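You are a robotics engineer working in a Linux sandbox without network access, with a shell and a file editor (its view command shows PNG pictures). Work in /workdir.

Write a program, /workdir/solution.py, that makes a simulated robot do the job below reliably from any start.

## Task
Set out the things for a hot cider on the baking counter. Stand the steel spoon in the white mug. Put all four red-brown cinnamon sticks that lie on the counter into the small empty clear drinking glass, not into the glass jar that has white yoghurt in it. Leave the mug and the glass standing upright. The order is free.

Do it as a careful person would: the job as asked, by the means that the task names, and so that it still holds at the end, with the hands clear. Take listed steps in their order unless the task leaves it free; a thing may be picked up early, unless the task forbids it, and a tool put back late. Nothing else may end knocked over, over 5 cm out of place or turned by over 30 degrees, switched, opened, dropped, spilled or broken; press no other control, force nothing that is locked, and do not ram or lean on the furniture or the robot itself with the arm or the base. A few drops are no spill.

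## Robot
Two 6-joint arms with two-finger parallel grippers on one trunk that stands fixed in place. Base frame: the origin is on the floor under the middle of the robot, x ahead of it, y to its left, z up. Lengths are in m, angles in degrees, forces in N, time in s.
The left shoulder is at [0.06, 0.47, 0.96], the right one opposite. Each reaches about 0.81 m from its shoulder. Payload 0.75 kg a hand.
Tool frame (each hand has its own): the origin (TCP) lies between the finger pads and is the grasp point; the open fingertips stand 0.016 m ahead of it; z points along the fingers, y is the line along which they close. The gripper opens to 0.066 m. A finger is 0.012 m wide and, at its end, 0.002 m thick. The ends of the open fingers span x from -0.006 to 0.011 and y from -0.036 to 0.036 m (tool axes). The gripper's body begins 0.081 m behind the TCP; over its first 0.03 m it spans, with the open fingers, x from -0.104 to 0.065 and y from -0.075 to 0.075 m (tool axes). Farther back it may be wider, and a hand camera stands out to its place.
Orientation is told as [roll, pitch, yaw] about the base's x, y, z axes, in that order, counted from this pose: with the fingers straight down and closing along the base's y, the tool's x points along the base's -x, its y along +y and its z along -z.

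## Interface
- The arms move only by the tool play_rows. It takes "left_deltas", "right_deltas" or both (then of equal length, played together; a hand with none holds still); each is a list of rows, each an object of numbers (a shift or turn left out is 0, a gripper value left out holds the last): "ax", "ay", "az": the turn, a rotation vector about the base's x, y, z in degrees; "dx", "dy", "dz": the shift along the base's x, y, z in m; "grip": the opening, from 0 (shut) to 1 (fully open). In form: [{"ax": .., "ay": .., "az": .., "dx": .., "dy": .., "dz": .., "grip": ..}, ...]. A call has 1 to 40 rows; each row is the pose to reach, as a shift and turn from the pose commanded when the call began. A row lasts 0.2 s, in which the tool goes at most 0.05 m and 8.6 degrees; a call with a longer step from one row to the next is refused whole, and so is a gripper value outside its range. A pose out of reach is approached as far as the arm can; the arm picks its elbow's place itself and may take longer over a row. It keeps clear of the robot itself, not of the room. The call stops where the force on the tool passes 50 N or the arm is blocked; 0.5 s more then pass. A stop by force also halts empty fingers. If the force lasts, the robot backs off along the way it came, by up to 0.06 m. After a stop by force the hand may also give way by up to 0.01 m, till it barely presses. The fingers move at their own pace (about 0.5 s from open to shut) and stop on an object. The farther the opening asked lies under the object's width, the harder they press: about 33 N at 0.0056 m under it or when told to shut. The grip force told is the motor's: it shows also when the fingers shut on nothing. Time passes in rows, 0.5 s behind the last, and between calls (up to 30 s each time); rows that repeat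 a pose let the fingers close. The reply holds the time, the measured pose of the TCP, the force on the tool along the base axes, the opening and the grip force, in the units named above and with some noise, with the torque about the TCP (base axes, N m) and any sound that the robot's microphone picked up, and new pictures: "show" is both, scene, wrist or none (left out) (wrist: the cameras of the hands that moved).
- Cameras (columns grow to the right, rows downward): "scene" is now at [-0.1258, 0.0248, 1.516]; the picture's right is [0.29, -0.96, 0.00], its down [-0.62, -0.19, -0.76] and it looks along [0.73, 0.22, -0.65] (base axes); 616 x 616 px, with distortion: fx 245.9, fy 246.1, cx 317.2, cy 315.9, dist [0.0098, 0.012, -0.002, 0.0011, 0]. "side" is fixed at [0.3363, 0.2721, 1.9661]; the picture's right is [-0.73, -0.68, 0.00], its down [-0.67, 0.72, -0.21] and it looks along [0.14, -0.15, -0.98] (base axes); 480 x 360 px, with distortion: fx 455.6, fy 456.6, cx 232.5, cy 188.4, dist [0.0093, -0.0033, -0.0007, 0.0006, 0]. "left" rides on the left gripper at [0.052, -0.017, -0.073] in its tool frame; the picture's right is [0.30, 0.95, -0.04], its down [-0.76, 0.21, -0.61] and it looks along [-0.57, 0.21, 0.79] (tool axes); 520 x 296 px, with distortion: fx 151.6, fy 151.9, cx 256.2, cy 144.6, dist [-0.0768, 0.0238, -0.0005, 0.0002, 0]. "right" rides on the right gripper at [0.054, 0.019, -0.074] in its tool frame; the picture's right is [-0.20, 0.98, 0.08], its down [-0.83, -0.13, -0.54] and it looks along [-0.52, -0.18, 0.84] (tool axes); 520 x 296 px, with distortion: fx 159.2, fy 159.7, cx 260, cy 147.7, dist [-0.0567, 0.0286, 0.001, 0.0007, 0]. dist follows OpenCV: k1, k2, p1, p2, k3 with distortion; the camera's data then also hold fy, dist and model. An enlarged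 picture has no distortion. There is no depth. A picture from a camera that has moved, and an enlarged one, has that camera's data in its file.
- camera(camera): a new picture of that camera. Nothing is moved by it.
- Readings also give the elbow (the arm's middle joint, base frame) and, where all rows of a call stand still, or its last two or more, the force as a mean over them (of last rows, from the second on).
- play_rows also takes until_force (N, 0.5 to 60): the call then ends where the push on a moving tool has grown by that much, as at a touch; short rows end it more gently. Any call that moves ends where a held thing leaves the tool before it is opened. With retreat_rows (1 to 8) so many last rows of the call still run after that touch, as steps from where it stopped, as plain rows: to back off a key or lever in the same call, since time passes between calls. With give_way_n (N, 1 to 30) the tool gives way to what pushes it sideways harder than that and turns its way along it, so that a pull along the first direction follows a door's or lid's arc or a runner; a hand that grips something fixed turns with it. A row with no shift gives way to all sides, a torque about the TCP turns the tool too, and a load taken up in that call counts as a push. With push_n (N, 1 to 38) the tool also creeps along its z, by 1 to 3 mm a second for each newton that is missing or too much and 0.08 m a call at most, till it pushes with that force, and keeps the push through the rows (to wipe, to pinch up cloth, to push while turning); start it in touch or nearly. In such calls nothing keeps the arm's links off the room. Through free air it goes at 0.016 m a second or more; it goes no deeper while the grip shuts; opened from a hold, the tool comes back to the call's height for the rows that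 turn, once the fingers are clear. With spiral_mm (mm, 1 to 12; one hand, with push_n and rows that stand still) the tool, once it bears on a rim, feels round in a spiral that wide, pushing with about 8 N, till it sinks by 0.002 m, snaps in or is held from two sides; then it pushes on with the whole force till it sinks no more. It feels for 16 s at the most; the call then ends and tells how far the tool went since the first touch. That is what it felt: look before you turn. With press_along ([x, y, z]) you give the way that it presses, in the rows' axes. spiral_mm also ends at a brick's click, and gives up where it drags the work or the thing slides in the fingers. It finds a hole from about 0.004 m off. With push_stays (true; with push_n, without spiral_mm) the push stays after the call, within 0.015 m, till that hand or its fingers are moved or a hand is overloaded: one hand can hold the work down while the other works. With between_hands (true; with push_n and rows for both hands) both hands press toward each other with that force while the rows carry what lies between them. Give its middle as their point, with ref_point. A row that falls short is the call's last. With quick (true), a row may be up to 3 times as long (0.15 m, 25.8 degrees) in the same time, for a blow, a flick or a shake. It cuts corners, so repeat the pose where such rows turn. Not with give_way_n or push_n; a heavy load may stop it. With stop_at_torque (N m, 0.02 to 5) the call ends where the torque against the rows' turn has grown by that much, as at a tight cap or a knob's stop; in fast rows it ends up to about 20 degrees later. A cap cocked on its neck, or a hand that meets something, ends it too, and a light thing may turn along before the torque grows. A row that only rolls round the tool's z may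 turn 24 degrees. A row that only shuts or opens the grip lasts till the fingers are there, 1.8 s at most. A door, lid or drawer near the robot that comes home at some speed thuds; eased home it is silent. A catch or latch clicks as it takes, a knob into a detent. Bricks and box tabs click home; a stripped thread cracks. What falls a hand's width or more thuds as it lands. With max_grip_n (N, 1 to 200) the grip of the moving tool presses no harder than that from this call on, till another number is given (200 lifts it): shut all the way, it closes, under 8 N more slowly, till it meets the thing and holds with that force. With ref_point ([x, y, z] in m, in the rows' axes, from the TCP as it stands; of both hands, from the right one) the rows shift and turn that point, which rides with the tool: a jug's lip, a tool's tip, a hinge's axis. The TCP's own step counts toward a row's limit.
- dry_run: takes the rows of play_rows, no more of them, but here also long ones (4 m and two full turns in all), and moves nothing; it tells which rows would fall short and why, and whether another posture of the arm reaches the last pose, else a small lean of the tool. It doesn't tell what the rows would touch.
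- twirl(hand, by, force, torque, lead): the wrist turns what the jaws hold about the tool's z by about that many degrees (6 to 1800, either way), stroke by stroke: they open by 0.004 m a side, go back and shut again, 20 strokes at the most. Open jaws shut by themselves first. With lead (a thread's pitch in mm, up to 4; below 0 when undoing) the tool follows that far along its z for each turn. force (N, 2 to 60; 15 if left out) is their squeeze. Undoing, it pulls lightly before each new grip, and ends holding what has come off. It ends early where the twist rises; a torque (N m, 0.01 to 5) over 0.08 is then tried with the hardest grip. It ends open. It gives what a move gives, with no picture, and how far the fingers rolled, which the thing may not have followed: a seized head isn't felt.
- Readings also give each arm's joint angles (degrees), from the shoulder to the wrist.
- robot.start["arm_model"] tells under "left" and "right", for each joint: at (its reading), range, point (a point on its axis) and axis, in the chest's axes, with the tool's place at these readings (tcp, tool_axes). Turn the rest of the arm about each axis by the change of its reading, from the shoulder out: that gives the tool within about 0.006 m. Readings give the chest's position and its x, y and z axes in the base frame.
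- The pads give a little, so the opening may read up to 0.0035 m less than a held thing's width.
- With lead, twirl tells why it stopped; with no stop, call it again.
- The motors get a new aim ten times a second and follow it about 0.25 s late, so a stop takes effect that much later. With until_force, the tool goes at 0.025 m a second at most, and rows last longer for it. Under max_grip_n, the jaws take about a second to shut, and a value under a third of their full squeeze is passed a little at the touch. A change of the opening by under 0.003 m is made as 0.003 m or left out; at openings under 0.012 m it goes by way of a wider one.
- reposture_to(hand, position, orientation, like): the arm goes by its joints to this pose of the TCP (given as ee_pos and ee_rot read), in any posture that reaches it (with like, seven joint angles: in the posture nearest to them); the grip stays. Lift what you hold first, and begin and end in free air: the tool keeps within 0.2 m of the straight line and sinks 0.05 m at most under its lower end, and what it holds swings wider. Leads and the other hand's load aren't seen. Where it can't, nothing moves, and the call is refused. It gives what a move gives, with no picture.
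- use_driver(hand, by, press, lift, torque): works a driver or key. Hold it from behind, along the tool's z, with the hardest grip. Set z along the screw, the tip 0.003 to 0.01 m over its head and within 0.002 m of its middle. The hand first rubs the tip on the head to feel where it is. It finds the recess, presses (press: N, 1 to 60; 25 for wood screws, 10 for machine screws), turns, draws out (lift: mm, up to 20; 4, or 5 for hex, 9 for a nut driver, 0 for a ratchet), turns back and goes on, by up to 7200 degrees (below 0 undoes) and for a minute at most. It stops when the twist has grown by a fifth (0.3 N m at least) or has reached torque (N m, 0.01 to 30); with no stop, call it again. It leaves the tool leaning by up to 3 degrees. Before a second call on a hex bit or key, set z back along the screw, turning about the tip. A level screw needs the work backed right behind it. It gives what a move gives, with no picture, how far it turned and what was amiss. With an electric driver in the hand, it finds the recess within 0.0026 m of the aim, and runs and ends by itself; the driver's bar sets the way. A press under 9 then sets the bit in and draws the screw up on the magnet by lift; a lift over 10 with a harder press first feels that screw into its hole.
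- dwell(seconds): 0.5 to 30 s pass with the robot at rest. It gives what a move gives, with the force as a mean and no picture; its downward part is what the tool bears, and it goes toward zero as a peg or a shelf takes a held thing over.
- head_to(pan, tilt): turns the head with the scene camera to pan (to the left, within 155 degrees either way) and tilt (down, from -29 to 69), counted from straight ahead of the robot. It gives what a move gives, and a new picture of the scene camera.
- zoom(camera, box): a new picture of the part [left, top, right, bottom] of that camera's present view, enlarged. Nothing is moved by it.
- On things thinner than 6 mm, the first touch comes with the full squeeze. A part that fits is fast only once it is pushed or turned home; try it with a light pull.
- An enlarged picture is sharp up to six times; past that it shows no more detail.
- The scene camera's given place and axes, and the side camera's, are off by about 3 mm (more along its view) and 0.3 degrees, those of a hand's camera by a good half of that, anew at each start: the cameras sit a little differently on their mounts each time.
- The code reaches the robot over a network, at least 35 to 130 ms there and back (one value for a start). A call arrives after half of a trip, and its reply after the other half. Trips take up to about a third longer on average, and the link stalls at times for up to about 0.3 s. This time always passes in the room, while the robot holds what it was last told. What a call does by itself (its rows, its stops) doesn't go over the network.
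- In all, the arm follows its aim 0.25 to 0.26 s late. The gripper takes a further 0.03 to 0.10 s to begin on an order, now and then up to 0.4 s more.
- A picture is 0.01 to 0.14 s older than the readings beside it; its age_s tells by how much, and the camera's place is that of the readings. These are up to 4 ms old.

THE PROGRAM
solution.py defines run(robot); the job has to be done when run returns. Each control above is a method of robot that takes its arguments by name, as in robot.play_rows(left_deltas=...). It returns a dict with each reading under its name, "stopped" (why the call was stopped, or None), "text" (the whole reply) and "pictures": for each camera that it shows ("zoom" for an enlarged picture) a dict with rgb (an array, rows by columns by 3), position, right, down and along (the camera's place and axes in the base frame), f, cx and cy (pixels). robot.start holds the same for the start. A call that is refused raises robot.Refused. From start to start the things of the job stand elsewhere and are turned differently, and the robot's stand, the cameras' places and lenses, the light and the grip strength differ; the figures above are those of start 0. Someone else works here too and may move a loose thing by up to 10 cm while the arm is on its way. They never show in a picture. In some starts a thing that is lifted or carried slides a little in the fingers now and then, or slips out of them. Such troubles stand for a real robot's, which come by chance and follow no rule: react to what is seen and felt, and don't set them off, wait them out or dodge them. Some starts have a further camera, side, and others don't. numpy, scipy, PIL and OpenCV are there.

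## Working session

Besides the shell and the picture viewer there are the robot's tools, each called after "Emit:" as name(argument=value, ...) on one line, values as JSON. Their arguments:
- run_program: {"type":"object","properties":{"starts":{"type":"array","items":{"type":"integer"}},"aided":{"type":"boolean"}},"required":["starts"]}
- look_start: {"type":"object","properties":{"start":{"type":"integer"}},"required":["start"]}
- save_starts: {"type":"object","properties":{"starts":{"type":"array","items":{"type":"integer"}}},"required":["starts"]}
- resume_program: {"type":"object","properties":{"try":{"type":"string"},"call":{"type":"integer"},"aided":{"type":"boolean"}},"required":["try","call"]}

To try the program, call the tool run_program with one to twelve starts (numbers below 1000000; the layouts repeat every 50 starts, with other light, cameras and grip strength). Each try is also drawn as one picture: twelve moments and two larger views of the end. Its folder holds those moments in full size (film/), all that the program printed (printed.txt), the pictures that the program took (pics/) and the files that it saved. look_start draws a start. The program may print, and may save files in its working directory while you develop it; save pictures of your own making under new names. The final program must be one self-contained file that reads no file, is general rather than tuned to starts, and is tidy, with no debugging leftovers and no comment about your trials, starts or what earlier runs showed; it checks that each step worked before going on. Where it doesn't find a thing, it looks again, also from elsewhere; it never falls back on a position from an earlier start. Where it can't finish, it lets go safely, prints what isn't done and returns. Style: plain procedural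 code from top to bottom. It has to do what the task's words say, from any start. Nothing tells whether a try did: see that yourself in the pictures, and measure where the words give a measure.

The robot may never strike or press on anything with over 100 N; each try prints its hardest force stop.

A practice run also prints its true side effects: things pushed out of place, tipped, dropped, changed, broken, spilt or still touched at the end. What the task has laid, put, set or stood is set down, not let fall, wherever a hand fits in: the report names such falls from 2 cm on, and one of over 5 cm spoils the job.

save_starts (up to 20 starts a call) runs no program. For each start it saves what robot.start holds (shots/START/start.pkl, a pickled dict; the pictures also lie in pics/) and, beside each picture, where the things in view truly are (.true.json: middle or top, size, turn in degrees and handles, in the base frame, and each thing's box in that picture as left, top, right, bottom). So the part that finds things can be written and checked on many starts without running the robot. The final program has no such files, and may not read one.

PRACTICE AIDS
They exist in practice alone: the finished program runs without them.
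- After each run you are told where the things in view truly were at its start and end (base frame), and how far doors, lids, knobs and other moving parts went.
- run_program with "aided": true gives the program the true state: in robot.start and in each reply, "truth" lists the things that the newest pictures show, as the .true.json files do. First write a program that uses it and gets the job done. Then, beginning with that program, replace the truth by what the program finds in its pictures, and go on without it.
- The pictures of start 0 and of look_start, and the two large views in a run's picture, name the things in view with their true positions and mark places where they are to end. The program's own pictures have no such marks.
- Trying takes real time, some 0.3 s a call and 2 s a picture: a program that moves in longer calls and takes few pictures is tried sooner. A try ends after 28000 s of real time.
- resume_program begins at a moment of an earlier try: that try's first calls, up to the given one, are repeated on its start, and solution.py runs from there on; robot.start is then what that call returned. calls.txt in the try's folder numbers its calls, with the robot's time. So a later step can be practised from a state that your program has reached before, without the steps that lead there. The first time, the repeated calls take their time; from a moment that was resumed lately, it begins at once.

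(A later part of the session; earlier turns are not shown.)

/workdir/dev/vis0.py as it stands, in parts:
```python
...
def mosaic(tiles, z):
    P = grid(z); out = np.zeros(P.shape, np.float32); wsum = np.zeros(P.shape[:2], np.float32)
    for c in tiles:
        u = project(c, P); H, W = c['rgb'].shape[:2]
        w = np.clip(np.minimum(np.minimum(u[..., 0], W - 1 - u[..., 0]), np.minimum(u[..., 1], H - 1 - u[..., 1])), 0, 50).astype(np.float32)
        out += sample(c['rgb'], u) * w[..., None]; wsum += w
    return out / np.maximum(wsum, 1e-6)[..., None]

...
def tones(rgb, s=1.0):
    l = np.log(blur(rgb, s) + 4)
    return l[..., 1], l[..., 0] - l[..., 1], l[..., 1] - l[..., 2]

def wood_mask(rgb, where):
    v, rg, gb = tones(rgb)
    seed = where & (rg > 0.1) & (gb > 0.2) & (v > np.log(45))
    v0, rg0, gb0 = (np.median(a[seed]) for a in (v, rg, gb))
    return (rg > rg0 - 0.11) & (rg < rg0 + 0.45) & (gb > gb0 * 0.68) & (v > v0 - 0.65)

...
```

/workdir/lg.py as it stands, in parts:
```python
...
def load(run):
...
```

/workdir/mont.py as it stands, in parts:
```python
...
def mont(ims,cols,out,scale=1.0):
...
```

```bash
cd /workdir && cat dev/vis0.py tr.py lg.py mont.py show.py
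```

```text
import numpy as np, cv2
from scipy.spatial.transform import Rotation as Rot

def axes(cam):
    return np.array([cam['right'], cam['down'], cam['along']]).T

def project(cam, P):
    d = (np.asarray(P, float) - cam['position']) @ axes(cam)
    x, y = d[..., 0] / np.maximum(d[..., 2], 1e-3), d[..., 1] / np.maximum(d[..., 2], 1e-3)
    return np.stack([cam['f'] * x + cam['cx'], cam['f'] * y + cam['cy']], -1)

def rays(cam, px):
    px = np.asarray(px, float)
    d = np.stack([(px[..., 0] - cam['cx']) / cam['f'], (px[..., 1] - cam['cy']) / cam['f'], np.ones(px.shape[:-1])], -1)
    return d @ axes(cam).T

def on_level(cam, px, z):
    d = rays(cam, px)
    return cam['position'] + d * ((z - cam['position'][2]) / np.minimum(d[..., 2:], -1e-3))

def pinhole(cam):
    cam = dict(cam)
    if 'dist' in cam:
        K = np.array([[cam['f'], 0, cam['cx']], [0, cam.get('fy', cam['f']), cam['cy']], [0, 0, 1]])
        K2 = K.copy(); K2[1, 1] = cam['f']
        cam['rgb'] = cv2.undistort(np.ascontiguousarray(cam['rgb']), K, np.asarray(cam.pop('dist'), float), None, K2)
    return cam

def sample(img, px):
    px = np.asarray(px, np.float32)
    return cv2.remap(img, px[..., 0], px[..., 1], cv2.INTER_LINEAR)

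CELL = 0.001
X0, X1, Y0, Y1 = 0.15, 0.95, -0.7, 0.7
def grid(z):
    x, y = np.meshgrid(np.arange(X1, X0, -CELL), np.arange(Y1, Y0, -CELL), indexing='ij')
    return np.stack([x, y, np.full_like(x, z)], -1)
def cell(P):
    return np.stack([(Y1 - P[..., 1]) / CELL, (X1 - P[..., 0]) / CELL], -1)

def mosaic(tiles, z):
    P = grid(z); out = np.zeros(P.shape, np.float32); wsum = np.zeros(P.shape[:2], np.float32)
    for c in tiles:
        u = project(c, P); H, W = c['rgb'].shape[:2]
        w = np.clip(np.minimum(np.minimum(u[..., 0], W - 1 - u[..., 0]), np.minimum(u[..., 1], H - 1 - u[..., 1])), 0, 50).astype(np.float32)
        out += sample(c['rgb'], u) * w[..., None]; wsum += w
    return out / np.maximum(wsum, 1e-6)[..., None]

def blur(a, s):
    return cv2.GaussianBlur(np.asarray(a, np.float32), (0, 0), s)

def tones(rgb, s=1.0):
    l = np.log(blur(rgb, s) + 4)
    return l[..., 1], l[..., 0] - l[..., 1], l[..., 1] - l[..., 2]

def wood_mask(rgb, where):
    v, rg, gb = tones(rgb)
    seed = where & (rg > 0.1) & (gb > 0.2) & (v > np.log(45))
    v0, rg0, gb0 = (np.median(a[seed]) for a in (v, rg, gb))
    return (rg > rg0 - 0.11) & (rg < rg0 + 0.45) & (gb > gb0 * 0.68) & (v > v0 - 0.65)

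def grain(gray, mask, s):
    m = mask.astype(np.float32)
    mean = lambda a, k: blur(a * m, k) / (blur(m, k) + 1e-4)
    d = mean(gray, s) - mean(gray, 3 * s)
    return d / np.sqrt(mean(d * d, 5 * s) + 0.01 ** 2)

def moved(cam, pivot, x):
    D = Rot.from_rotvec(x[3:]).as_matrix()
    A = D @ axes(cam)
    return dict(cam, position=pivot + x[:3] + D @ (cam['position'] - pivot), right=A[:, 0], down=A[:, 1], along=A[:, 2])

def shrink(cam, k):
    return dict(cam, rgb=cv2.resize(cam['rgb'], None, fx=1 / k, fy=1 / k, interpolation=cv2.INTER_AREA), f=cam['f'] / k, cx=(cam['cx'] + 0.5) / k - 0.5, cy=(cam['cy'] + 0.5) / k - 0.5)

def align(cam, pivot, top, wood, z, x0=None, dbg=None):
    ref = np.log(top[..., 1] + 4)
    def setup(k):
        c = shrink(cam, k); H, W = c['rgb'].shape[:2]
        px = np.stack(np.meshgrid(np.arange(W), np.arange(H)), -1)
        seen = sample(wood.astype(np.float32), cell(on_level(c, px, z))) > 0.5
        m = cv2.erode(wood_mask(c['rgb'], seen).astype(np.uint8), np.ones((3, 3))) > 0
        wf = wood.astype(np.float32)
        return c, px, m, np.log(c['rgb'][..., 1].astype(np.float32) + 4), np.dstack([blur(ref * wf, 0.6 * k) / (blur(wf, 0.6 * k) + 1e-4), wf])
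    def compare(lv, x, s):
        c, px, m, gray, r = lv
        c = moved(c, pivot, x); P = on_level(c, px, z)
        pred = sample(r, cell(P)); mm = m & (pred[..., 1] > 0.99)
        return c, P, mm, grain(gray, mm, s), grain(pred[..., 0], mm, s)
    def refine(lv, x, s, n):
        for _ in range(n):
            c, P, mm, a, b = compare(lv, x, s)
            mm = cv2.erode(mm.astype(np.uint8), np.ones((3, 3))) > 0
            if mm.sum() < 50: return x, 0, None
            gy, gx = np.gradient((a + b) / 2)
            P = P[mm]; d = (P - c['position']) @ axes(c); gx, gy = gx[mm], gy[mm]
            g = (np.stack([gx, gy, -(gx * d[:, 0] + gy * d[:, 1]) / d[:, 2]], -1) * (c['f'] / d[:, 2:])) @ axes(c).T
            J = np.hstack([g, np.cross(P - pivot - x[:3], g)])
            e = (a - b)[mm]; w = 1 / (1 + (e / 0.6) ** 2) / (0.5 ** 2 * 12 * s * s)
            prior = np.diag(1 / np.array([0.012] * 3 + [0.07] * 3) ** 2)
            A = J.T @ (J * w[:, None]) + prior
            x = x + np.linalg.solve(A, J.T @ (w * e) - prior @ x) * 1.3
        if dbg is not None: dbg[:] = [a * mm, b * mm]
        return x, np.corrcoef(a[mm], b[mm])[0, 1], np.linalg.inv(A)
    lv = setup(4)
    if x0 is None:
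        cands = []
        for w in np.stack(np.meshgrid(*[np.radians([-7.5, -4.5, -1.5, 1.5, 4.5, 7.5])] * 3), -1).reshape(-1, 3):
            x = np.r_[0, 0, 0, w]; _, _, mm, a, b = compare(lv, x, 1.3)
            cands.append(((a * b)[mm].sum(), x))
        cands = [x for _, x in sorted(cands, key=lambda c: -c[0])[:8]]
    else: cands = [x0]
    x = max((refine(lv, x, 1.0, 12) for x in cands), key=lambda r: r[1])[0]
    x = refine(setup(2), x, 1.0, 12)[0]
    return refine(setup(1), x, 1.2, 10)
import json,pickle,glob,os
def truth(s):
    out={}
    for f in glob.glob(f'shots/{s}/pics/*.true.json'):
        for t in json.load(open(f))['things']:
            out[(t['name'],tuple(t['centre']))]=t
    return list(out.values())
def start(s): return pickle.load(open(f'shots/{s}/start.pkl','rb'))
import pickle,cv2,numpy as np,glob
from scipy.spatial.transform import Rotation as Rot
DOWN=np.diag([-1.,1,-1])
def load(run):
    a=str(run).split('.'); run=glob.glob('runs/%03d_start%s'%(int(a[0]),a[1] if len(a)>1 else '*'))[0]
    L=pickle.load(open(run+'/log.pkl','rb'))
    st={}
    for d in L:
        st.update({k:v for k,v in d.items() if k.startswith(('left','right'))}); d.update(st)
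        for p in d.get('pictures',{}).values():
            if p['rgb'].ndim<3: p['rgb']=cv2.imdecode(p['rgb'],1)
    return L
def pose(S,h): return np.array(S[h+'_ee_pos']), Rot.from_euler('xyz',S[h+'_ee_rot'],degrees=True).as_matrix()@DOWN
def proj(c,P):
    d=np.asarray(P,float)-c['position']; z=d@c['along']; x=d@c['right']/z; y=d@c['down']/z
    if 'dist' in c:
        k1,k2,p1,p2,k3=c['dist']; r=x*x+y*y; s=1+k1*r+k2*r*r+k3*r**3
        x,y=x*s+2*p1*x*y+p2*(r+2*x*x),y*s+p1*(r+2*y*y)+2*p2*x*y
    return np.stack([c['f']*x+c['cx'],c.get('fy',c['f'])*y+c['cy']],-1)
def bgr(c): return np.ascontiguousarray(c['rgb'][:,:,::-1])
def line(im,c,P,col=(0,255,0),closed=False):
    cv2.polylines(im,[np.int32(np.clip(proj(c,P),-3000,3000)*16)],closed,col,1,cv2.LINE_AA,4)
import sys,cv2,numpy as np
def mont(ims,cols,out,scale=1.0):
    ims=[cv2.imread(i) if isinstance(i,str) else i for i in ims]
    ims=[cv2.resize(i,None,fx=scale,fy=scale,interpolation=cv2.INTER_AREA if scale<1 else cv2.INTER_CUBIC) for i in ims]
    ims=[i if i.ndim==3 else cv2.cvtColor(i,cv2.COLOR_GRAY2BGR) for i in ims]
    h=max(i.shape[0] for i in ims);w=max(i.shape[1] for i in ims)
    rows=(len(ims)+cols-1)//cols
    m=np.zeros((rows*h,cols*w,3),np.uint8)
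    for k,i in enumerate(ims):
        m[k//cols*h:k//cols*h+i.shape[0],k%cols*w:k%cols*w+i.shape[1]]=i
    cv2.imwrite(out,m)
if __name__=='__main__':
    mont(sys.argv[4:],int(sys.argv[2]),sys.argv[1],float(sys.argv[3]))
import sys,re
from lg import *
from mont import mont
# show.py out cols scale regex runs...
ims=[]
for r in sys.argv[5:]:
    for i,d in enumerate(load(r)):
        if re.search(sys.argv[4],'%s#%d#'%(d['tag'],i)):
            for c in d['pictures'].values():
                im=bgr(c); cv2.putText(im,f"{r}:{i} {d['tag']}",(4,16),0,0.55,(0,255,255),1); ims.append(im)
mont(ims,int(sys.argv[2]),sys.argv[1],float(sys.argv[3]))
```

```bash
cd /workdir && cat t4.py; echo ------; cat t3.py; echo; python3 -c "
from lg import *
L=load('5.0')
for t in L[3]['truth']: print(t)
print([d['tag'] for d in L])
print(L[3]['text'][:1500])
"
```

```text
from lg import *
exec(open('dev/kin.py').read())
exec(open('t3.py').read().split('def skew')[0])
from scipy.optimize import least_squares
data=[]
for r in open('D1').read().split():
    L=load(r)
    for h in('left','right'):
        X=[d for d in L if d.get('h')==h]
        if len(X)<15: continue
        q0=ik(h,*pose(L[0],h)); seq=[]
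        for d in X:
            q=ik(h,*pose(d,h)); seq.append((np.array(d['path']),np.array([gravity(h,x) for x in d['path']]),q,np.linalg.inv(jacobian(h,q)),fk(h,q)[1],jacobian(h,q)))
        def f(x):
            q=q0.copy(); out=[]
            for path,g,qm,Ji,R,J in seq:
                off=np.degrees(Ji@np.r_[x[:3]/1000,R@np.radians(x[3:6])])
                for c,gg in zip(path,g):
                    mid=c+off+np.r_[0,x[6:10],0]*gg; w=np.abs(x[10:16])+np.r_[0,x[16:18],0,0,0]*np.abs(gg)
                    q=np.clip(q,mid-w,mid+w)
                e=J@np.radians(q-qm); out.append(np.r_[e[:3]*1000,np.degrees(e[3:])*3]); q=qm.copy()
            return np.r_[np.ravel(out),(x-x0)*0.3]
        x0=np.r_[np.zeros(6),0.2,0.2,0.7,1.5,0.1,0.5,0.4,0.1,0.2,0.1,0.05,0.05]
        s=least_squares(f,x0,loss='soft_l1',max_nfev=25); e=s.fun[:-18].reshape(-1,6)
        print(r.ljust(4),h[0],'c',np.round(s.x[:6],1),'sag',s.x[6:10],'w',np.abs(s.x[10:16]),s.x[16:],'res %.1f'%np.linalg.norm(e[:,:3],axis=1).mean()); data.append(s.x)
print(np.median(data,0)); print(gravity('left',np.array([0,-10,120,0,40,0.])),gravity('left',np.array([0,37,45,20,60,0.])))
------
from lg import *
exec(open('dev/kin.py').read())
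from scipy.optimize import minimize
np.set_printoptions(suppress=True,linewidth=200,precision=2)
def gravity(h,q):
    def U(q):
        a=np.radians(q); p,R=fk(h,q); w=p-0.2*R[:,2]
        e=SHOULDER[h][2]+UPPER*np.cos(a[1]+UPPER_BEND)
        return 9.81*(1.0*e+0.4*w[2]+0.8*(w+0.08*R[:,2])[2])
    return np.array([(U(q)-U(q+s))/np.radians(0.01) for s in np.eye(6)*0.01])
def skew(v): return np.array([[0,-v[2],v[1]],[v[2],0,-v[0]],[-v[1],v[0],0]])
names=['o1','o2','o3','o4','o5','o6','g2','g3','g4','g5','tp','tr','bp','br','s1','s2','s3','s4','s5','s6','lp','lr','np','nr']
def H(h,q):
    J=jacobian(h,q)*np.pi/180; p,R=fk(h,q); g=gravity(h,q); Z=np.zeros((3,3)); I=np.eye(3)
    own=[J[:,[i]] for i in range(6)]+[J[:,[i]]*g[i] for i in(1,2,3,4)]+[np.vstack([R,Z])*1e-3,np.vstack([Z,R])*np.pi/180]
    sh=[np.vstack([I,Z])*1e-3,np.vstack([-skew(p-[0.45,0,0.9]),I])*np.pi/180]
    return own+sh+[J[:,[i]]*np.radians(q[i]-[0,0,90,0,60,0][i]) for i in range(6)]
D=[]
for r in open('D1').read().split():
    X=[x for x in pickle.load(open(f'v/al{r}.pkl','rb')) if x[3]>0.52]
    Hs=[H(x[0],x[1]) for x in X]; same=np.kron(np.array([[a[0]==b[0] for a in X] for b in X]),np.ones((6,6)))
    Ks=[]
    for k in range(20):
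        A=np.vstack([h[k] for h in Hs]); Ks.append(A@A.T*(1 if k in(12,13) else same))
    loc=np.array([[np.exp(-np.sum(((a[1]-b[1])/[40,40,60,80,60,100])**2))*(a[0]==b[0]) for a in X] for b in X])
    dp=np.diag([1e-6]*3+[0]*3); dr=np.diag([0]*3+[(np.pi/180)**2]*3)
    Ks+=[np.kron(loc,dp),np.kron(loc,dr),np.kron(np.eye(len(X)),dp),np.kron(np.eye(len(X)),dr)]
    D.append((np.concatenate([x[2] for x in X]),np.array(Ks),X))
def nll(t):
    s=0
    for y,Ks,X in D:
        K=np.tensordot(np.exp(2*t),Ks,1); s+=y@np.linalg.solve(K,y)+np.linalg.slogdet(K)[1]
    return s/2
r=minimize(nll,np.zeros(24),method='L-BFGS-B',bounds=[(-5,3)]*24)
print(dict(zip(names,np.round(np.exp(r.x),2).tolist())))
E={}
for y,Ks,X in D:
    K=np.tensordot(np.exp(2*r.x),Ks,1)
    for i in range(len(X)):
        n=6*i; e=y[n:n+6]-(K[n:n+6,:n]@np.linalg.solve(K[:n,:n],y[:n]) if i else 0)
        E.setdefault(X[i][5]+('first' if i==0 else ''),[]).append((1000*np.linalg.norm(e[:3]),np.degrees(np.linalg.norm(e[3:]))))
for k,v in E.items(): print(k,np.mean(v,0),np.max(v,0))

{'name': 'spoon', 'centre': [0.487, -0.045, 0.907], 'size': [0.199, 0.041, 0.009], 'yaw': -94.0, 'tilt': 0, 'foot_top_z': [0.903, 0.912]}
{'name': 'mug', 'centre': [0.684, 0.151, 0.957], 'size': [0.127, 0.085, 0.108], 'yaw': -129.0, 'tilt': 0, 'foot_top_z': [0.903, 1.011], 'handles': [[0.649, 0.107, 0.964]]}
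{'name': 'cinnamon stick', 'centre': [0.506, 0.203, 0.908], 'size': [0.075, 0.012, 0.011], 'yaw': 0.0, 'tilt': 0, 'foot_top_z': [0.903, 0.914]}
{'name': 'glass', 'centre': [0.664, 0.3, 0.95], 'size': [0.069, 0.067, 0.093], 'yaw': -152.0, 'tilt': 0, 'foot_top_z': [0.903, 0.996]}
{'name': 'cinnamon stick', 'centre': [0.493, 0.32, 0.908], 'size': [0.075, 0.012, 0.011], 'yaw': 74.0, 'tilt': 0, 'foot_top_z': [0.903, 0.914]}
{'name': 'cinnamon stick', 'centre': [0.589, 0.255, 0.908], 'size': [0.075, 0.012, 0.011], 'yaw': -27.0, 'tilt': 0, 'foot_top_z': [0.903, 0.914]}
{'name': 'cinnamon stick', 'centre': [0.591, 0.156, 0.908], 'size': [0.075, 0.012, 0.011], 'yaw': -22.0, 'tilt': 0, 'foot_top_z': [0.903, 0.914]}
{'name': 'pastry brush', 'centre': [0.564, 0.567, 0.909], 'size': [0.196, 0.034, 0.011], 'yaw': -130.0, 'tilt': 0, 'foot_top_z': [0.903, 0.914], 'handles': [[0.587, 0.596, 0.908]]}
{'name': 'semolina box', 'centre': [0.641, 0.469, 0.985], 'size': [0.099, 0.043, 0.164], 'yaw': -40.0, 'tilt': 0, 'foot_top_z': [0.903, 1.067]}
{'name': 'fruit dryer dial', 'centre': [0.704, -0.373, 1.106], 'handles': [[0.698, -0.373, 1.106]], 'moves': 'turns', 'axis': [1.0, -0.04, 0.0], 'pivot': [0.714, -0.373, 1.106], 'now': 0.0, 'shut_open': [0.0, 90.0]}
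{'name': 'recipe sheet', 'centre': [0.539, -0.706, 0.904], 'corners': [[0.452, -0.611, 0.903], [0.479, -0.82, 0.903], [0.626, -0.8, 0.903], [0.598, -0.592, 0.903]], 'top_z': 0.906, 'own_corners': [[0.598, -0.592, 0.903], [0.452, -0.611, 0.903], [0.479, -0.82, 0.903], [0.626, -0.8, 0.903]], 'lies_open': 1.0}
['start', 'play', 'play', 'head', 'tile0', 'tile1', 'tile2', 'glass', 'mug', 'spoon', 'play', 'play', 'settle', 'settle', 'settle', 'stick_hand_70', 'play', 'settle', 'stick_hand_22', 'stick_scene', 'play', 'play', 'play', 'settle', 'settle', 'stick_hand_70', 'play', 'settle', 'settle', 'settle', 'settle', 'stick_hand_22', 'stick_scene', 'play', 'play', 'play', 'settle', 'settle', 'settle', 'settle', 'stick_put_90', 'putzoom_90', 'play', 'settle', 'settle', 'settle', 'settle', 'stick_put_45', 'putzoom_45', 'stick_putscene', 'play']
t: 3.9
left_ee_pos: [0.3039, 0.4699, 1.1977]
left_ee_rot: [-0.4, 1.1, 0.0]
left_contact_force: [12.1, -2.4, 11.6]
left_moment: [0.05, 0.36, 0.07]
left_finger_gap: 0.0659
left_grasp_force: 0.0
left_joint angles: [-0.3, -15.2, 0.0, 79.0, 0.4, 117.4, -0.1]
left_elbow: [0.0391, 0.4701, 1.265]
right_ee_pos: [0.2989, -0.4695, 1.1997]
right_ee_rot: [0.1, 0.0, 0.1]
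right_contact_force: [-8.9, 0.3, -12.3]
right_moment: [-0.1, -0.31, 0.01]
right_finger_gap: 0.0659
right_grasp_force: 0.0
right_joint angles: [0.0, -16.6, 0.0, 79.9, 0.1, 116.8, -0.1]
right_elbow: [0.031, -0.47, 1.264]
chest position: [0.0001, -0.0, 0.9599]
chest axes: [[1.0, 0.0, 0.0], [0.0, 1.0, 0.0], [0.0, 0.0, 1.0]]
head pan, tilt: [0.0, 39.9]
```

```bash
cd /workdir && cat > mk.py <<'E'
import sys; sys.path.insert(0,'dev')
from lg import *; from vis0 import *; from mont import mont
ims=[]
for r in sys.argv[2:]:
    L=load(r); tiles=[list(d['pictures'].values())[0] for d in L if d['tag'].startswith('tile')]
    m=mosaic(tiles,0.9).astype(np.uint8)[:,:,::-1].copy(); cv2.putText(m,r,(5,30),0,1,(0,255,255),2); ims.append(m)
mont(ims,1,sys.argv[1],1)
E
python3 mk.py v/m1.png 5.0 5.8
```

```text
(no output)
```

View /workdir/v/m1.png

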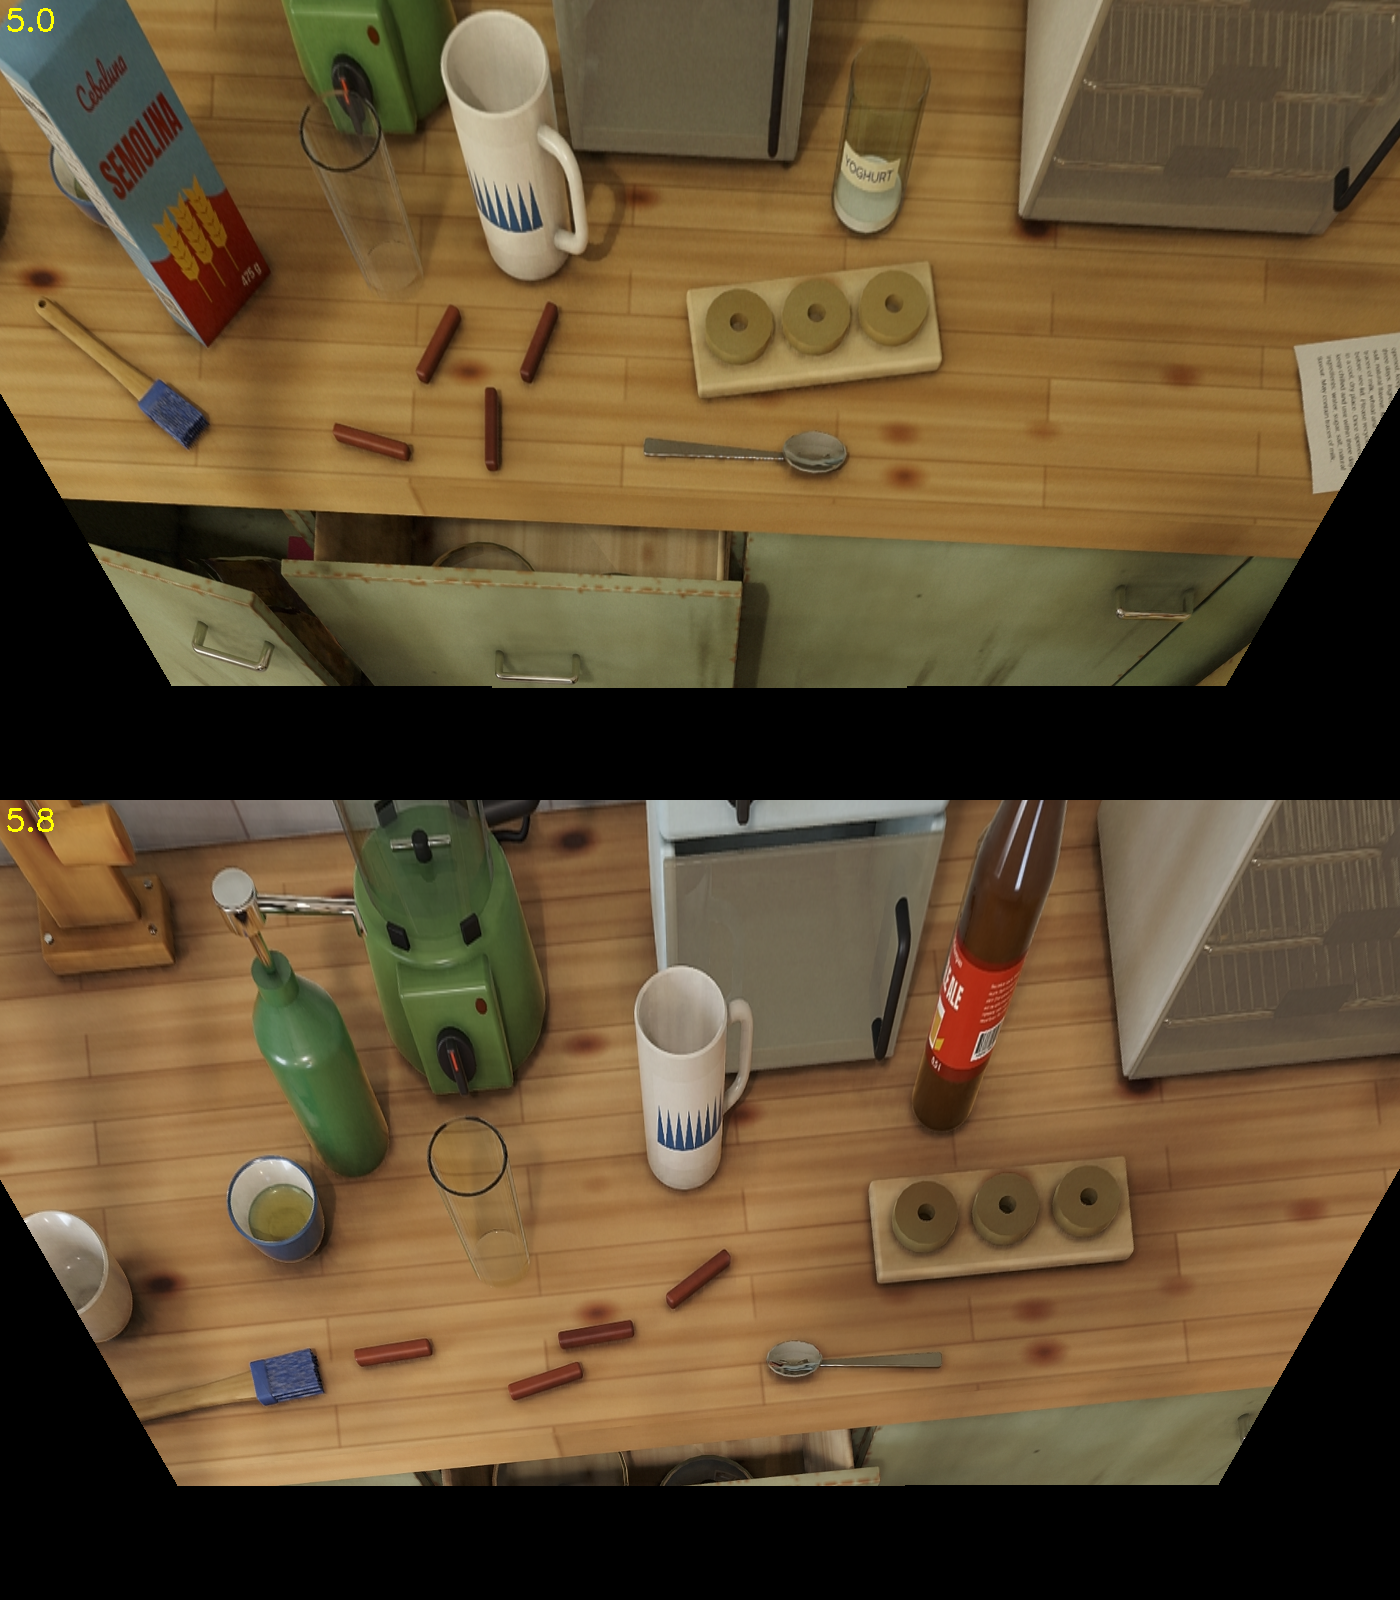

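```bash
cd /workdir && cat > mk2.py <<'E'
import sys; sys.path.insert(0,'dev')
from lg import *; from vis0 import *; from mont import mont
ims=[]
for r in sys.argv[2:]:
    L=load(r); tiles=[list(d['pictures'].values())[0] for d in L if d['tag'].startswith('tile')]
    m=mosaic(tiles,0.9); v,rg,gb=tones(m); w=wood_mask(m,np.ones(v.shape,bool))
    v,rg,gb=[a-np.median(a[w]) for a in (v,rg,gb)]
    sl=np.s_[50:720,300:1150]
    ims+=[m.astype(np.uint8)[:,:,::-1][sl].copy(),np.uint8(np.clip(128+rg*200,0,255))[sl],np.uint8(np.clip(128+gb*200,0,255))[sl]]
mont(ims,3,sys.argv[1],0.6)
E
python3 mk2.py v/m1.png 5.1 5.10 5.14 5.17
```

```text
(no output)
```

View /workdir/v/m1.png

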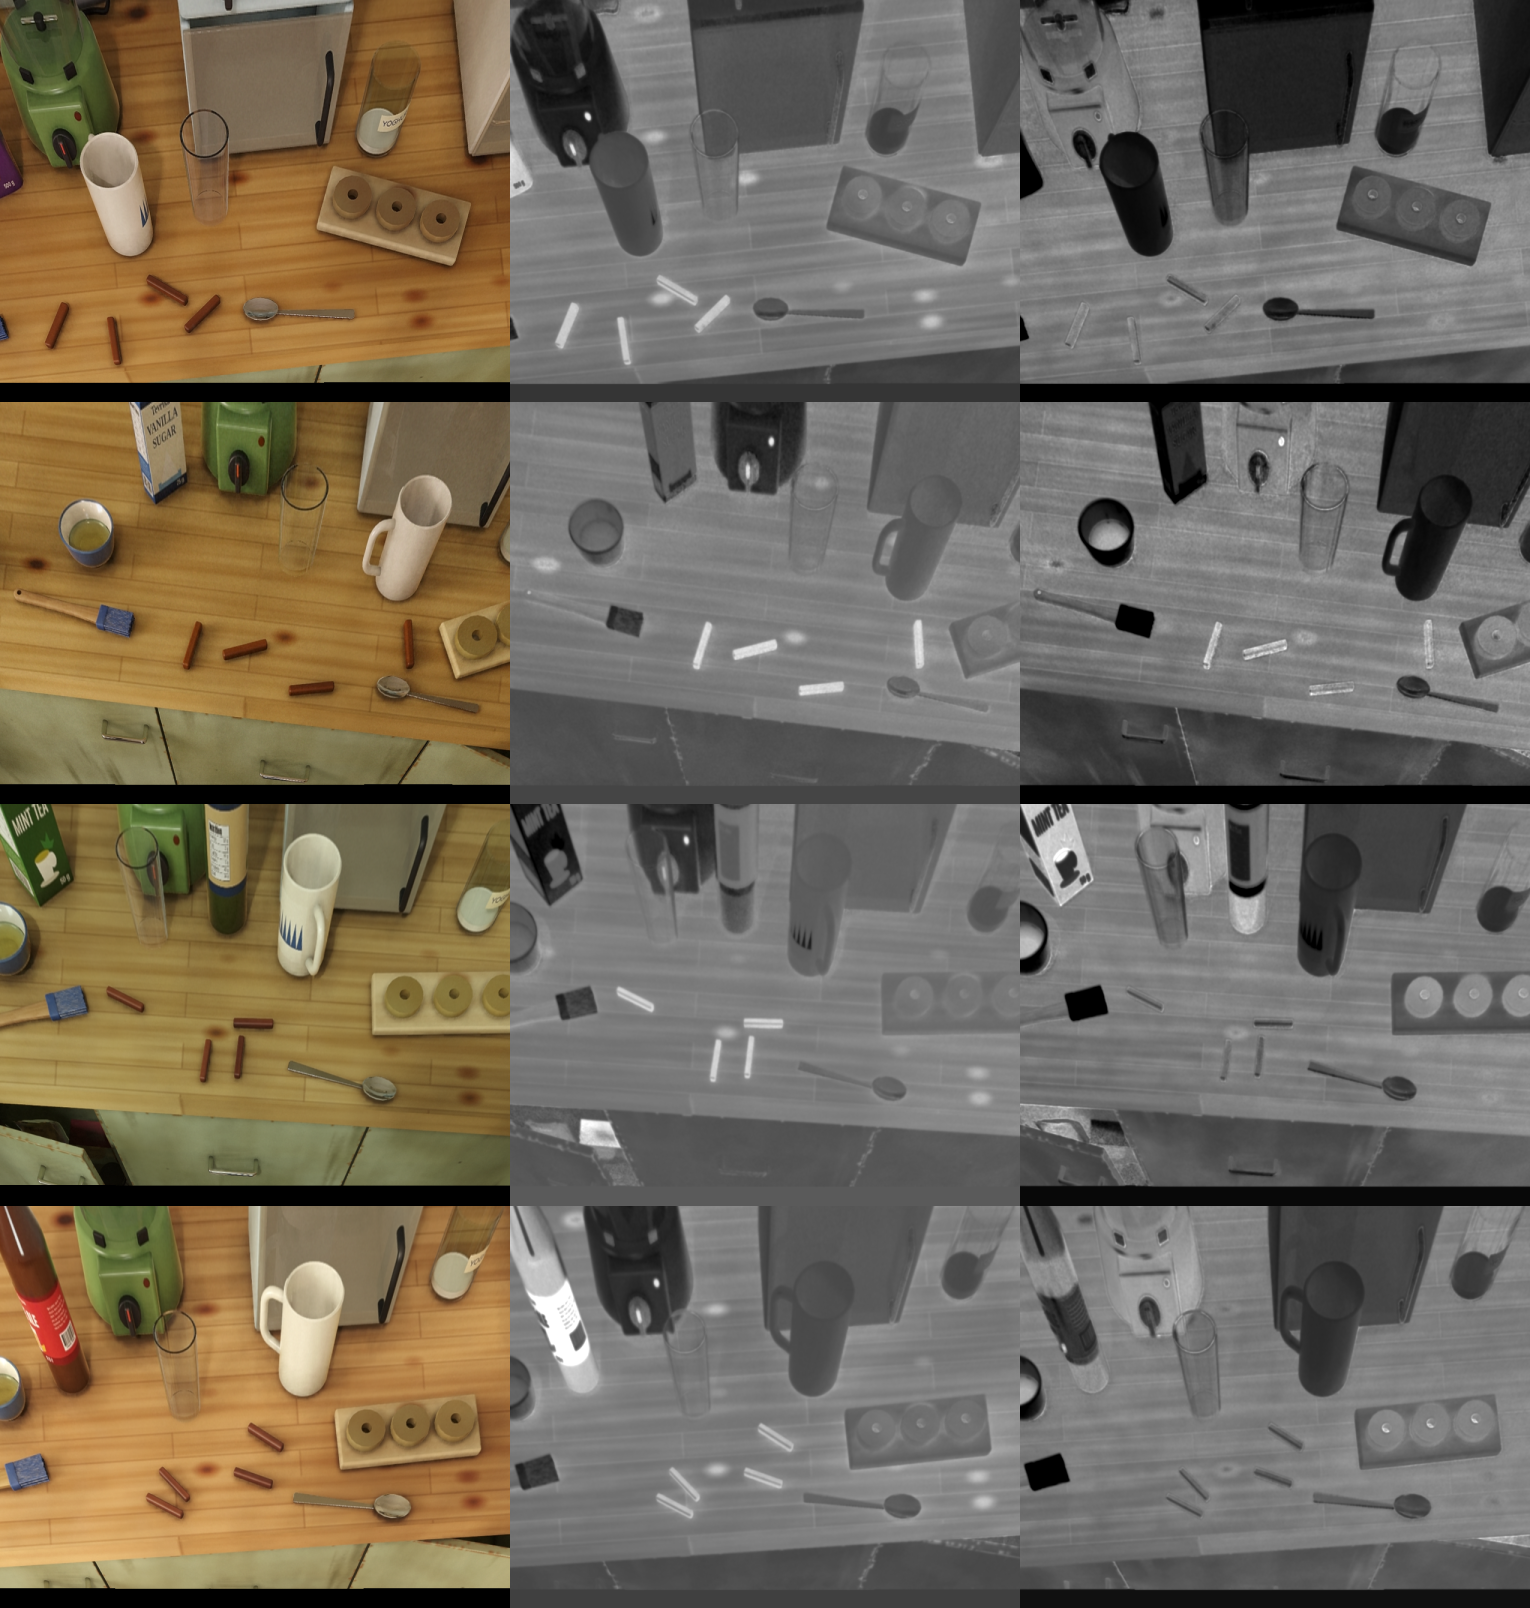

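```bash
mkdir -p /workdir/src && cd /workdir && cat > src/00_head.py <<'E'
"""Puts the cinnamon sticks into the drinking glass and stands the spoon in the white mug."""
import cv2
import numpy as np
from scipy import ndimage
from scipy.spatial.transform import Rotation as Rot

UP = np.array([0.0, 0.0, 1.0])
RANDOM = np.random.default_rng(0)


def unit(angle):
    """Level unit vector(s) at an angle from the base's x."""
    angle = np.radians(angle)
    return np.stack([np.cos(angle), np.sin(angle), np.zeros_like(angle)], -1)


def heading(vector):
    return np.degrees(np.arctan2(vector[..., 1], vector[..., 0]))


def points(x, y, z):
    return np.stack(np.broadcast_arrays(x, y, z), -1).astype(float)


def length(vector):
    return np.linalg.norm(vector, axis=-1)


def combinations(*ranges):
    return np.stack(np.meshgrid(*ranges, indexing="ij"), -1).reshape(-1, len(ranges))


def search(score, guess, spread, rounds=14):
    """Maximises score, which rates many parameter rows at once, around a guess."""
    guess, scatter = np.array(guess, float), np.diag(np.array(spread, float))
    for _ in range(rounds):
        rows = guess + RANDOM.standard_normal((300, len(scatter))) @ scatter
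        best = rows[np.argsort(-score(rows))[:30]]
        guess, scatter = best.mean(0), (best - (guess + best.mean(0)) / 2) / np.sqrt(len(best))
    return guess, score(guess[None])[0]
E
cat > src/10_pictures.py <<'E'


# ---------------------------------------------------------------- pictures

def axes(camera):
    return np.array([camera["right"], camera["down"], camera["along"]]).T


def project(camera, places):
    local = (places - camera["position"]) @ axes(camera)
    return camera["f"] * local[..., :2] / np.maximum(local[..., 2:], 1e-3) + [camera["cx"], camera["cy"]]


def ground(camera, level):
    """Where the ray of each pixel meets a level plane."""
    rows, columns = np.indices(camera["rgb"].shape[:2])
    rays = points(columns - camera["cx"], rows - camera["cy"], camera["f"]) @ axes(camera).T
    return camera["position"] + rays * (level - camera["position"][2]) / np.minimum(rays[..., 2:], -1e-3)


def warp(image, pixels):
    return cv2.remap(image, pixels.astype(np.float32), None, cv2.INTER_LINEAR)


def blur(image, sigma):
    return cv2.GaussianBlur(np.asarray(image, np.float32), (0, 0), sigma)


def probe(camera, layer, places):
    """Values of one of a picture's layers where these places appear in it."""
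    pixels = project(camera, places)
    return ndimage.map_coordinates(camera[layer], [pixels[..., 1], pixels[..., 0]], order=1)


def pinhole(picture):
    """The picture without its lens distortion."""
    camera = {key: np.array(picture[key]) for key in ("rgb", "position", "right", "down", "along", "f", "cx", "cy")}
    if "dist" in picture:
        lens = np.array([[picture["f"], 0, picture["cx"]], [0, picture["fy"], picture["cy"]], [0, 0, 1]])
        plain = lens.copy()
        plain[1, 1] = picture["f"]
        camera["rgb"] = cv2.undistort(camera["rgb"], lens, np.array(picture["dist"], float), None, plain)
    return camera


def top_view(cameras, centre, size):
    """Redraws pictures from one viewpoint as one that looks straight down, 1 mm a pixel at the centre's level."""
    eye = cameras[0]["position"]
    offset = (centre - eye) * 1000
    view = {"position": eye, "right": unit(-90), "down": unit(180), "along": -UP, "f": -offset[2],
            "cx": size[1] / 2 + offset[1], "cy": size[0] / 2 + offset[0], "rgb": np.zeros((*size, 3), np.float32)}
    places, total = ground(view, centre[2]), np.full(size, 1e-6)
    for camera in cameras:
        pixels = project(camera, places)
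        weight = np.clip(np.minimum(pixels, np.array(camera["rgb"].shape[1::-1]) - 1 - pixels).min(-1), 0, 50)
        view["rgb"] += warp(camera["rgb"], pixels) * weight[..., None]
        total += weight
    view["rgb"] /= total[..., None]
    return view


def add_layers(camera, counter):
    """Adds colour layers, told against the wood that fills most of the mask counter."""
    red, green, blue = np.log(blur(camera["rgb"], 1) + 4).transpose(2, 0, 1)
    tones = green, red - green, green - blue
    wood = counter & (tones[0] > np.log(45)) & (tones[1] > 0.05) & (tones[2] > 0.2)
    light, red, yellow = (tone - np.median(tone[wood] if wood.any() else tone) for tone in tones)
    camera.update(light=light, red=red, pale=-red - yellow, white=light - yellow, line=blur(light, 3.5) - light)
    camera["wood"] = np.float32((red > -0.11) & (red < 0.45) & (yellow > -0.32 * (tones[2] - yellow)) & (light > -0.65))
    return camera
E
cat > src/20_find.py <<'E'


# ---------------------------------------------------------------- finding things

# Outlines of the flat things: place along the length and the width (shares of them), then the outward direction.
OUTLINES = {
    "stick": np.array([[u, side / 2, 0, side] for u in np.linspace(-0.42, 0.42, 9) for side in (-1, 1)]
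                      + [[end / 2, v, end, 0] for v in (-0.2, 0, 0.2) for end in (-1, 1)]),
    "spoon": np.array([[u, side * (0.115 - 0.16 * u), 0, side] for u in np.linspace(-0.47, 0.15, 11) for side in (-1, 1)]
                      + [[-0.5, v, -1, 0] for v in (-0.1, 0, 0.1)]
                      + [[0.345 + 0.155 * x, y / 2, x, y] for x, y, _ in unit(np.linspace(-140, 140, 15))]),
}
FLAT_SIZES = {"stick": (0.075, 0.014), "spoon": (0.187, 0.04)}
FLAT_LAYERS = {"stick": "red", "spoon": "pale"}
FLAT_HEIGHT = 0.005


def edge(camera, layer, places, outward, reach, full):
    """How much a layer drops across an outline, from -1 to 1."""
    drop = probe(camera, layer, places - reach * outward) - probe(camera, layer, places + reach * outward)
    return np.tanh(drop / full).mean(-1)


def flat_score(view, kind, level, rows, reach):
    """Rates rows of x, y, yaw, length and width."""
    u, v, out_u, out_v = OUTLINES[kind].T[..., None]
    x, y, yaw, long, wide = rows.T[..., None]
    along, across = unit(yaw), unit(yaw + 90)
    places = points(x, y, level) + along * u * long[..., None] + across * v * wide[..., None]
    return edge(view, FLAT_LAYERS[kind], places, along * out_u + across * out_v, reach, 0.25)


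def find_flat(view, kind, floor, allowed, count):
    """The best matches for a stick or the spoon lying within the mask allowed of a top view."""
    level = floor + FLAT_HEIGHT
    layer = view[FLAT_LAYERS[kind]]
    seeds = ground(view, level)[::3, ::3][(allowed & (layer - blur(layer, 12) > 0.07))[::3, ::3]]
    yaws = np.arange(0, 180, 10) if kind == "stick" else np.arange(0, 360, 4)
    rows = np.column_stack([np.repeat(seeds[:, :2], len(yaws), 0), np.tile(yaws, len(seeds)),
                            np.tile(FLAT_SIZES[kind], (len(seeds) * len(yaws), 1))])
    for share in (-0.35, 0.35, -0.17, 0.17):
        spine = points(rows[:, 0], rows[:, 1], level) + unit(rows[:, 2]) * share * FLAT_SIZES[kind][0]
        rows = rows[probe(view, FLAT_LAYERS[kind], spine) > 0.1]
    scores, found = flat_score(view, kind, level, rows, 0.004), []
    while len(found) < count and len(rows) and scores.max() > 0.35:
        guess = rows[scores.argmax()]
        fit, score = search(lambda r: flat_score(view, kind, level, r, 0.0015), guess, [0.003, 0.003, 3, 0.005, 0.002])
        centre = points(fit[0], fit[1], level)
        ray = centre - view["position"]
        found.append({"kind": kind, "centre": centre, "yaw": fit[2], "score": score, "wide": fit[4],
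                      "length": fit[3] - 0.008 * abs(ray @ unit(fit[2]) / ray[2]) * (kind == "stick")})
        gap = points(rows[:, 0], rows[:, 1], level) - points(guess[0], guess[1], level)
        others = (abs(gap @ unit(guess[2])) > 0.6 * guess[3]) | (abs(gap @ unit(guess[2] + 90)) > 0.65 * guess[4])
        rows, scores = rows[others], scores[others]
    return sorted(found, key=lambda thing: -thing["score"])
E
cat > lib.py <<'E'
import glob,sys,time
for f in sorted(glob.glob('/workdir/src/[0-8]*.py')): exec(compile(open(f).read(),f,'exec'))
import lg
from mont import mont
np.set_printoptions(suppress=True,linewidth=200,precision=3)
def pic(d): return pinhole(list(d['pictures'].values())[0])
def bgr(c): return np.ascontiguousarray(np.uint8(np.clip(c['rgb'],0,255))[:,:,::-1])
def draw(im,c,P,col=(0,255,0),closed=False): cv2.polylines(im,[np.int32(np.clip(project(c,np.array(P)),-3000,3000)*16)],closed,col,1,cv2.LINE_AA,4)
D1=open('/workdir/D1').read().split()
E
cat > t5.py <<'E'
from lib import *
for r in D1:
    L=lg.load(r); T=L[3]['truth']; z=[t for t in T if t['name']=='glass'][0]['foot_top_z'][0]
    t0=time.time()
    v=top_view([pic(d) for d in L if d['tag'].startswith('tile')],np.array([0.55,0,z]),(800,1400)); g=ground(v,z); al=(g[...,0]>0.27)&(g[...,0]<0.75)
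    add_layers(v,al)
    st=find_flat(v,'stick',z,al,6); sp=find_flat(v,'spoon',z,al,2)
    ts=[t for t in T if t['name']=='cinnamon stick']; E=[]
    for s in st[:4]:
        t=min(ts,key=lambda t:length(t['centre']-s['centre'])); E.append([*(s['centre']-t['centre'])[:2]*1000,(s['yaw']-t['yaw']+90)%180-90,(s['length']-t['size'][0])*1000])
    E=np.array(E); t=[t for t in T if t['name']=='spoon'][0]; s=sp[0]
    print(r.ljust(4),np.round([s['score'] for s in st],2),E.mean(0).round(1),E.std(0).round(1),'|',np.round([s['score'] for s in sp],2),((s['centre']-t['centre'])[:2]*1000-E.mean(0)[:2]).round(1),round((s['yaw']-t['yaw']+180)%360-180,1),round((s['length']-t['size'][0])*1000,1),'%.1fs'%(time.time()-t0))
E
python3 t5.py
```

```text
4    [0.76 0.76 0.74 0.73 0.72 0.68] [69.2 24.9  1.8 -1.5] [120.7  44.3   3.    0.6] | [0.72 0.39] [-70.7 -25.9] -1.2 -1.0 1.6s
5.0  [0.89 0.81 0.79 0.79 0.76 0.71] [35.9 54.1 12.9 -4.8] [49.9 87.3 22.8  3. ] | [0.67 0.54] [-32.3 -52.9] 2.4 0.5 2.2s
5.1  [0.77 0.77 0.71 0.67 0.63 0.58] [-2.5  1.4  0.8 -2.1] [0.3 0.5 0.3 0.3] | [0.85 0.42] [-0.7 -0.8] -1.2 0.7 1.7s
5.3  [0.82 0.81 0.79 0.71 0.46 0.29] [-1.   6.4  0.2 -1.6] [0.3 0.4 0.4 0.7] | [0.78 0.37] [-1.2 -1.4] 2.0 1.2 1.2s
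5.6  [0.82 0.78 0.78 0.77 0.73 0.71] [  57.6 -135.    10.6   -4.1] [ 97.7 224.5  18.8   2.9] | [0.85 0.43] [-56.  126.6] 1.9 4.1 1.3s
5.8  [0.84 0.84 0.8  0.79 0.64 0.43] [-2.  -2.3 -0.1 -1.2] [0.4 0.5 0.6 1.1] | [0.69 0.28] [-2.3 -0.5] -2.3 -1.4 1.2s
5.9  [0.8  0.8  0.8  0.73 0.43 0.37] [-2.5  2.   0.1 -2.2] [0.4 0.5 0.4 0.3] | [0.78 0.45] [-0.5  0.7] -1.6 -2.8 1.6s
5.10 [0.86 0.85 0.82 0.8  0.77 0.41] [-29.3 -55.8  17.4 -12.4] [ 44.5 105.2  30.1  17.7] | [0.69 0.5 ] [23.8 60.3] -2.4 -0.9 1.9s
5.11 [0.82 0.8  0.76 0.74 0.61 0.61] [72.5 36.6 18.5 -4.6] [115.4  70.3  32.5   1.9] | [0.85 0.44] [-67.7 -40.1] -1.5 -1.9 1.7s
5.13 [0.8  0.79 0.77 0.76 0.43 0.36] [ 4.5 -0.9 -0.3 -2.2] [0.5 0.4 0.2 0.2] | [0.73 0.34] [-2.  -0.8] -2.5 -0.9 1.2s
5.14 [0.79 0.79 0.78 0.78 0.71 0.65] [ 3.3  1.8  0.2 -3.4] [0.4 0.5 0.4 1.1] | [0.65 0.41] [-1.8  0.7] 2.0 -1.4 1.6s
5.16 [0.77 0.74 0.73 0.73 0.36] [-0.  -0.1  0.  -2.3] [0.2 0.4 0.4 0.6] | [0.76 0.48] [-1.3  0.2] 2.2 1.0 1.3s
5.17 [0.68 0.65 0.59 0.56 0.54 0.47] [144.1  96.8 -24.2  -5.1] [146.4  98.2  30.9   2.9] | [0.7  0.39] [-148.   -98.7] 2.1 1.0 1.3s
```

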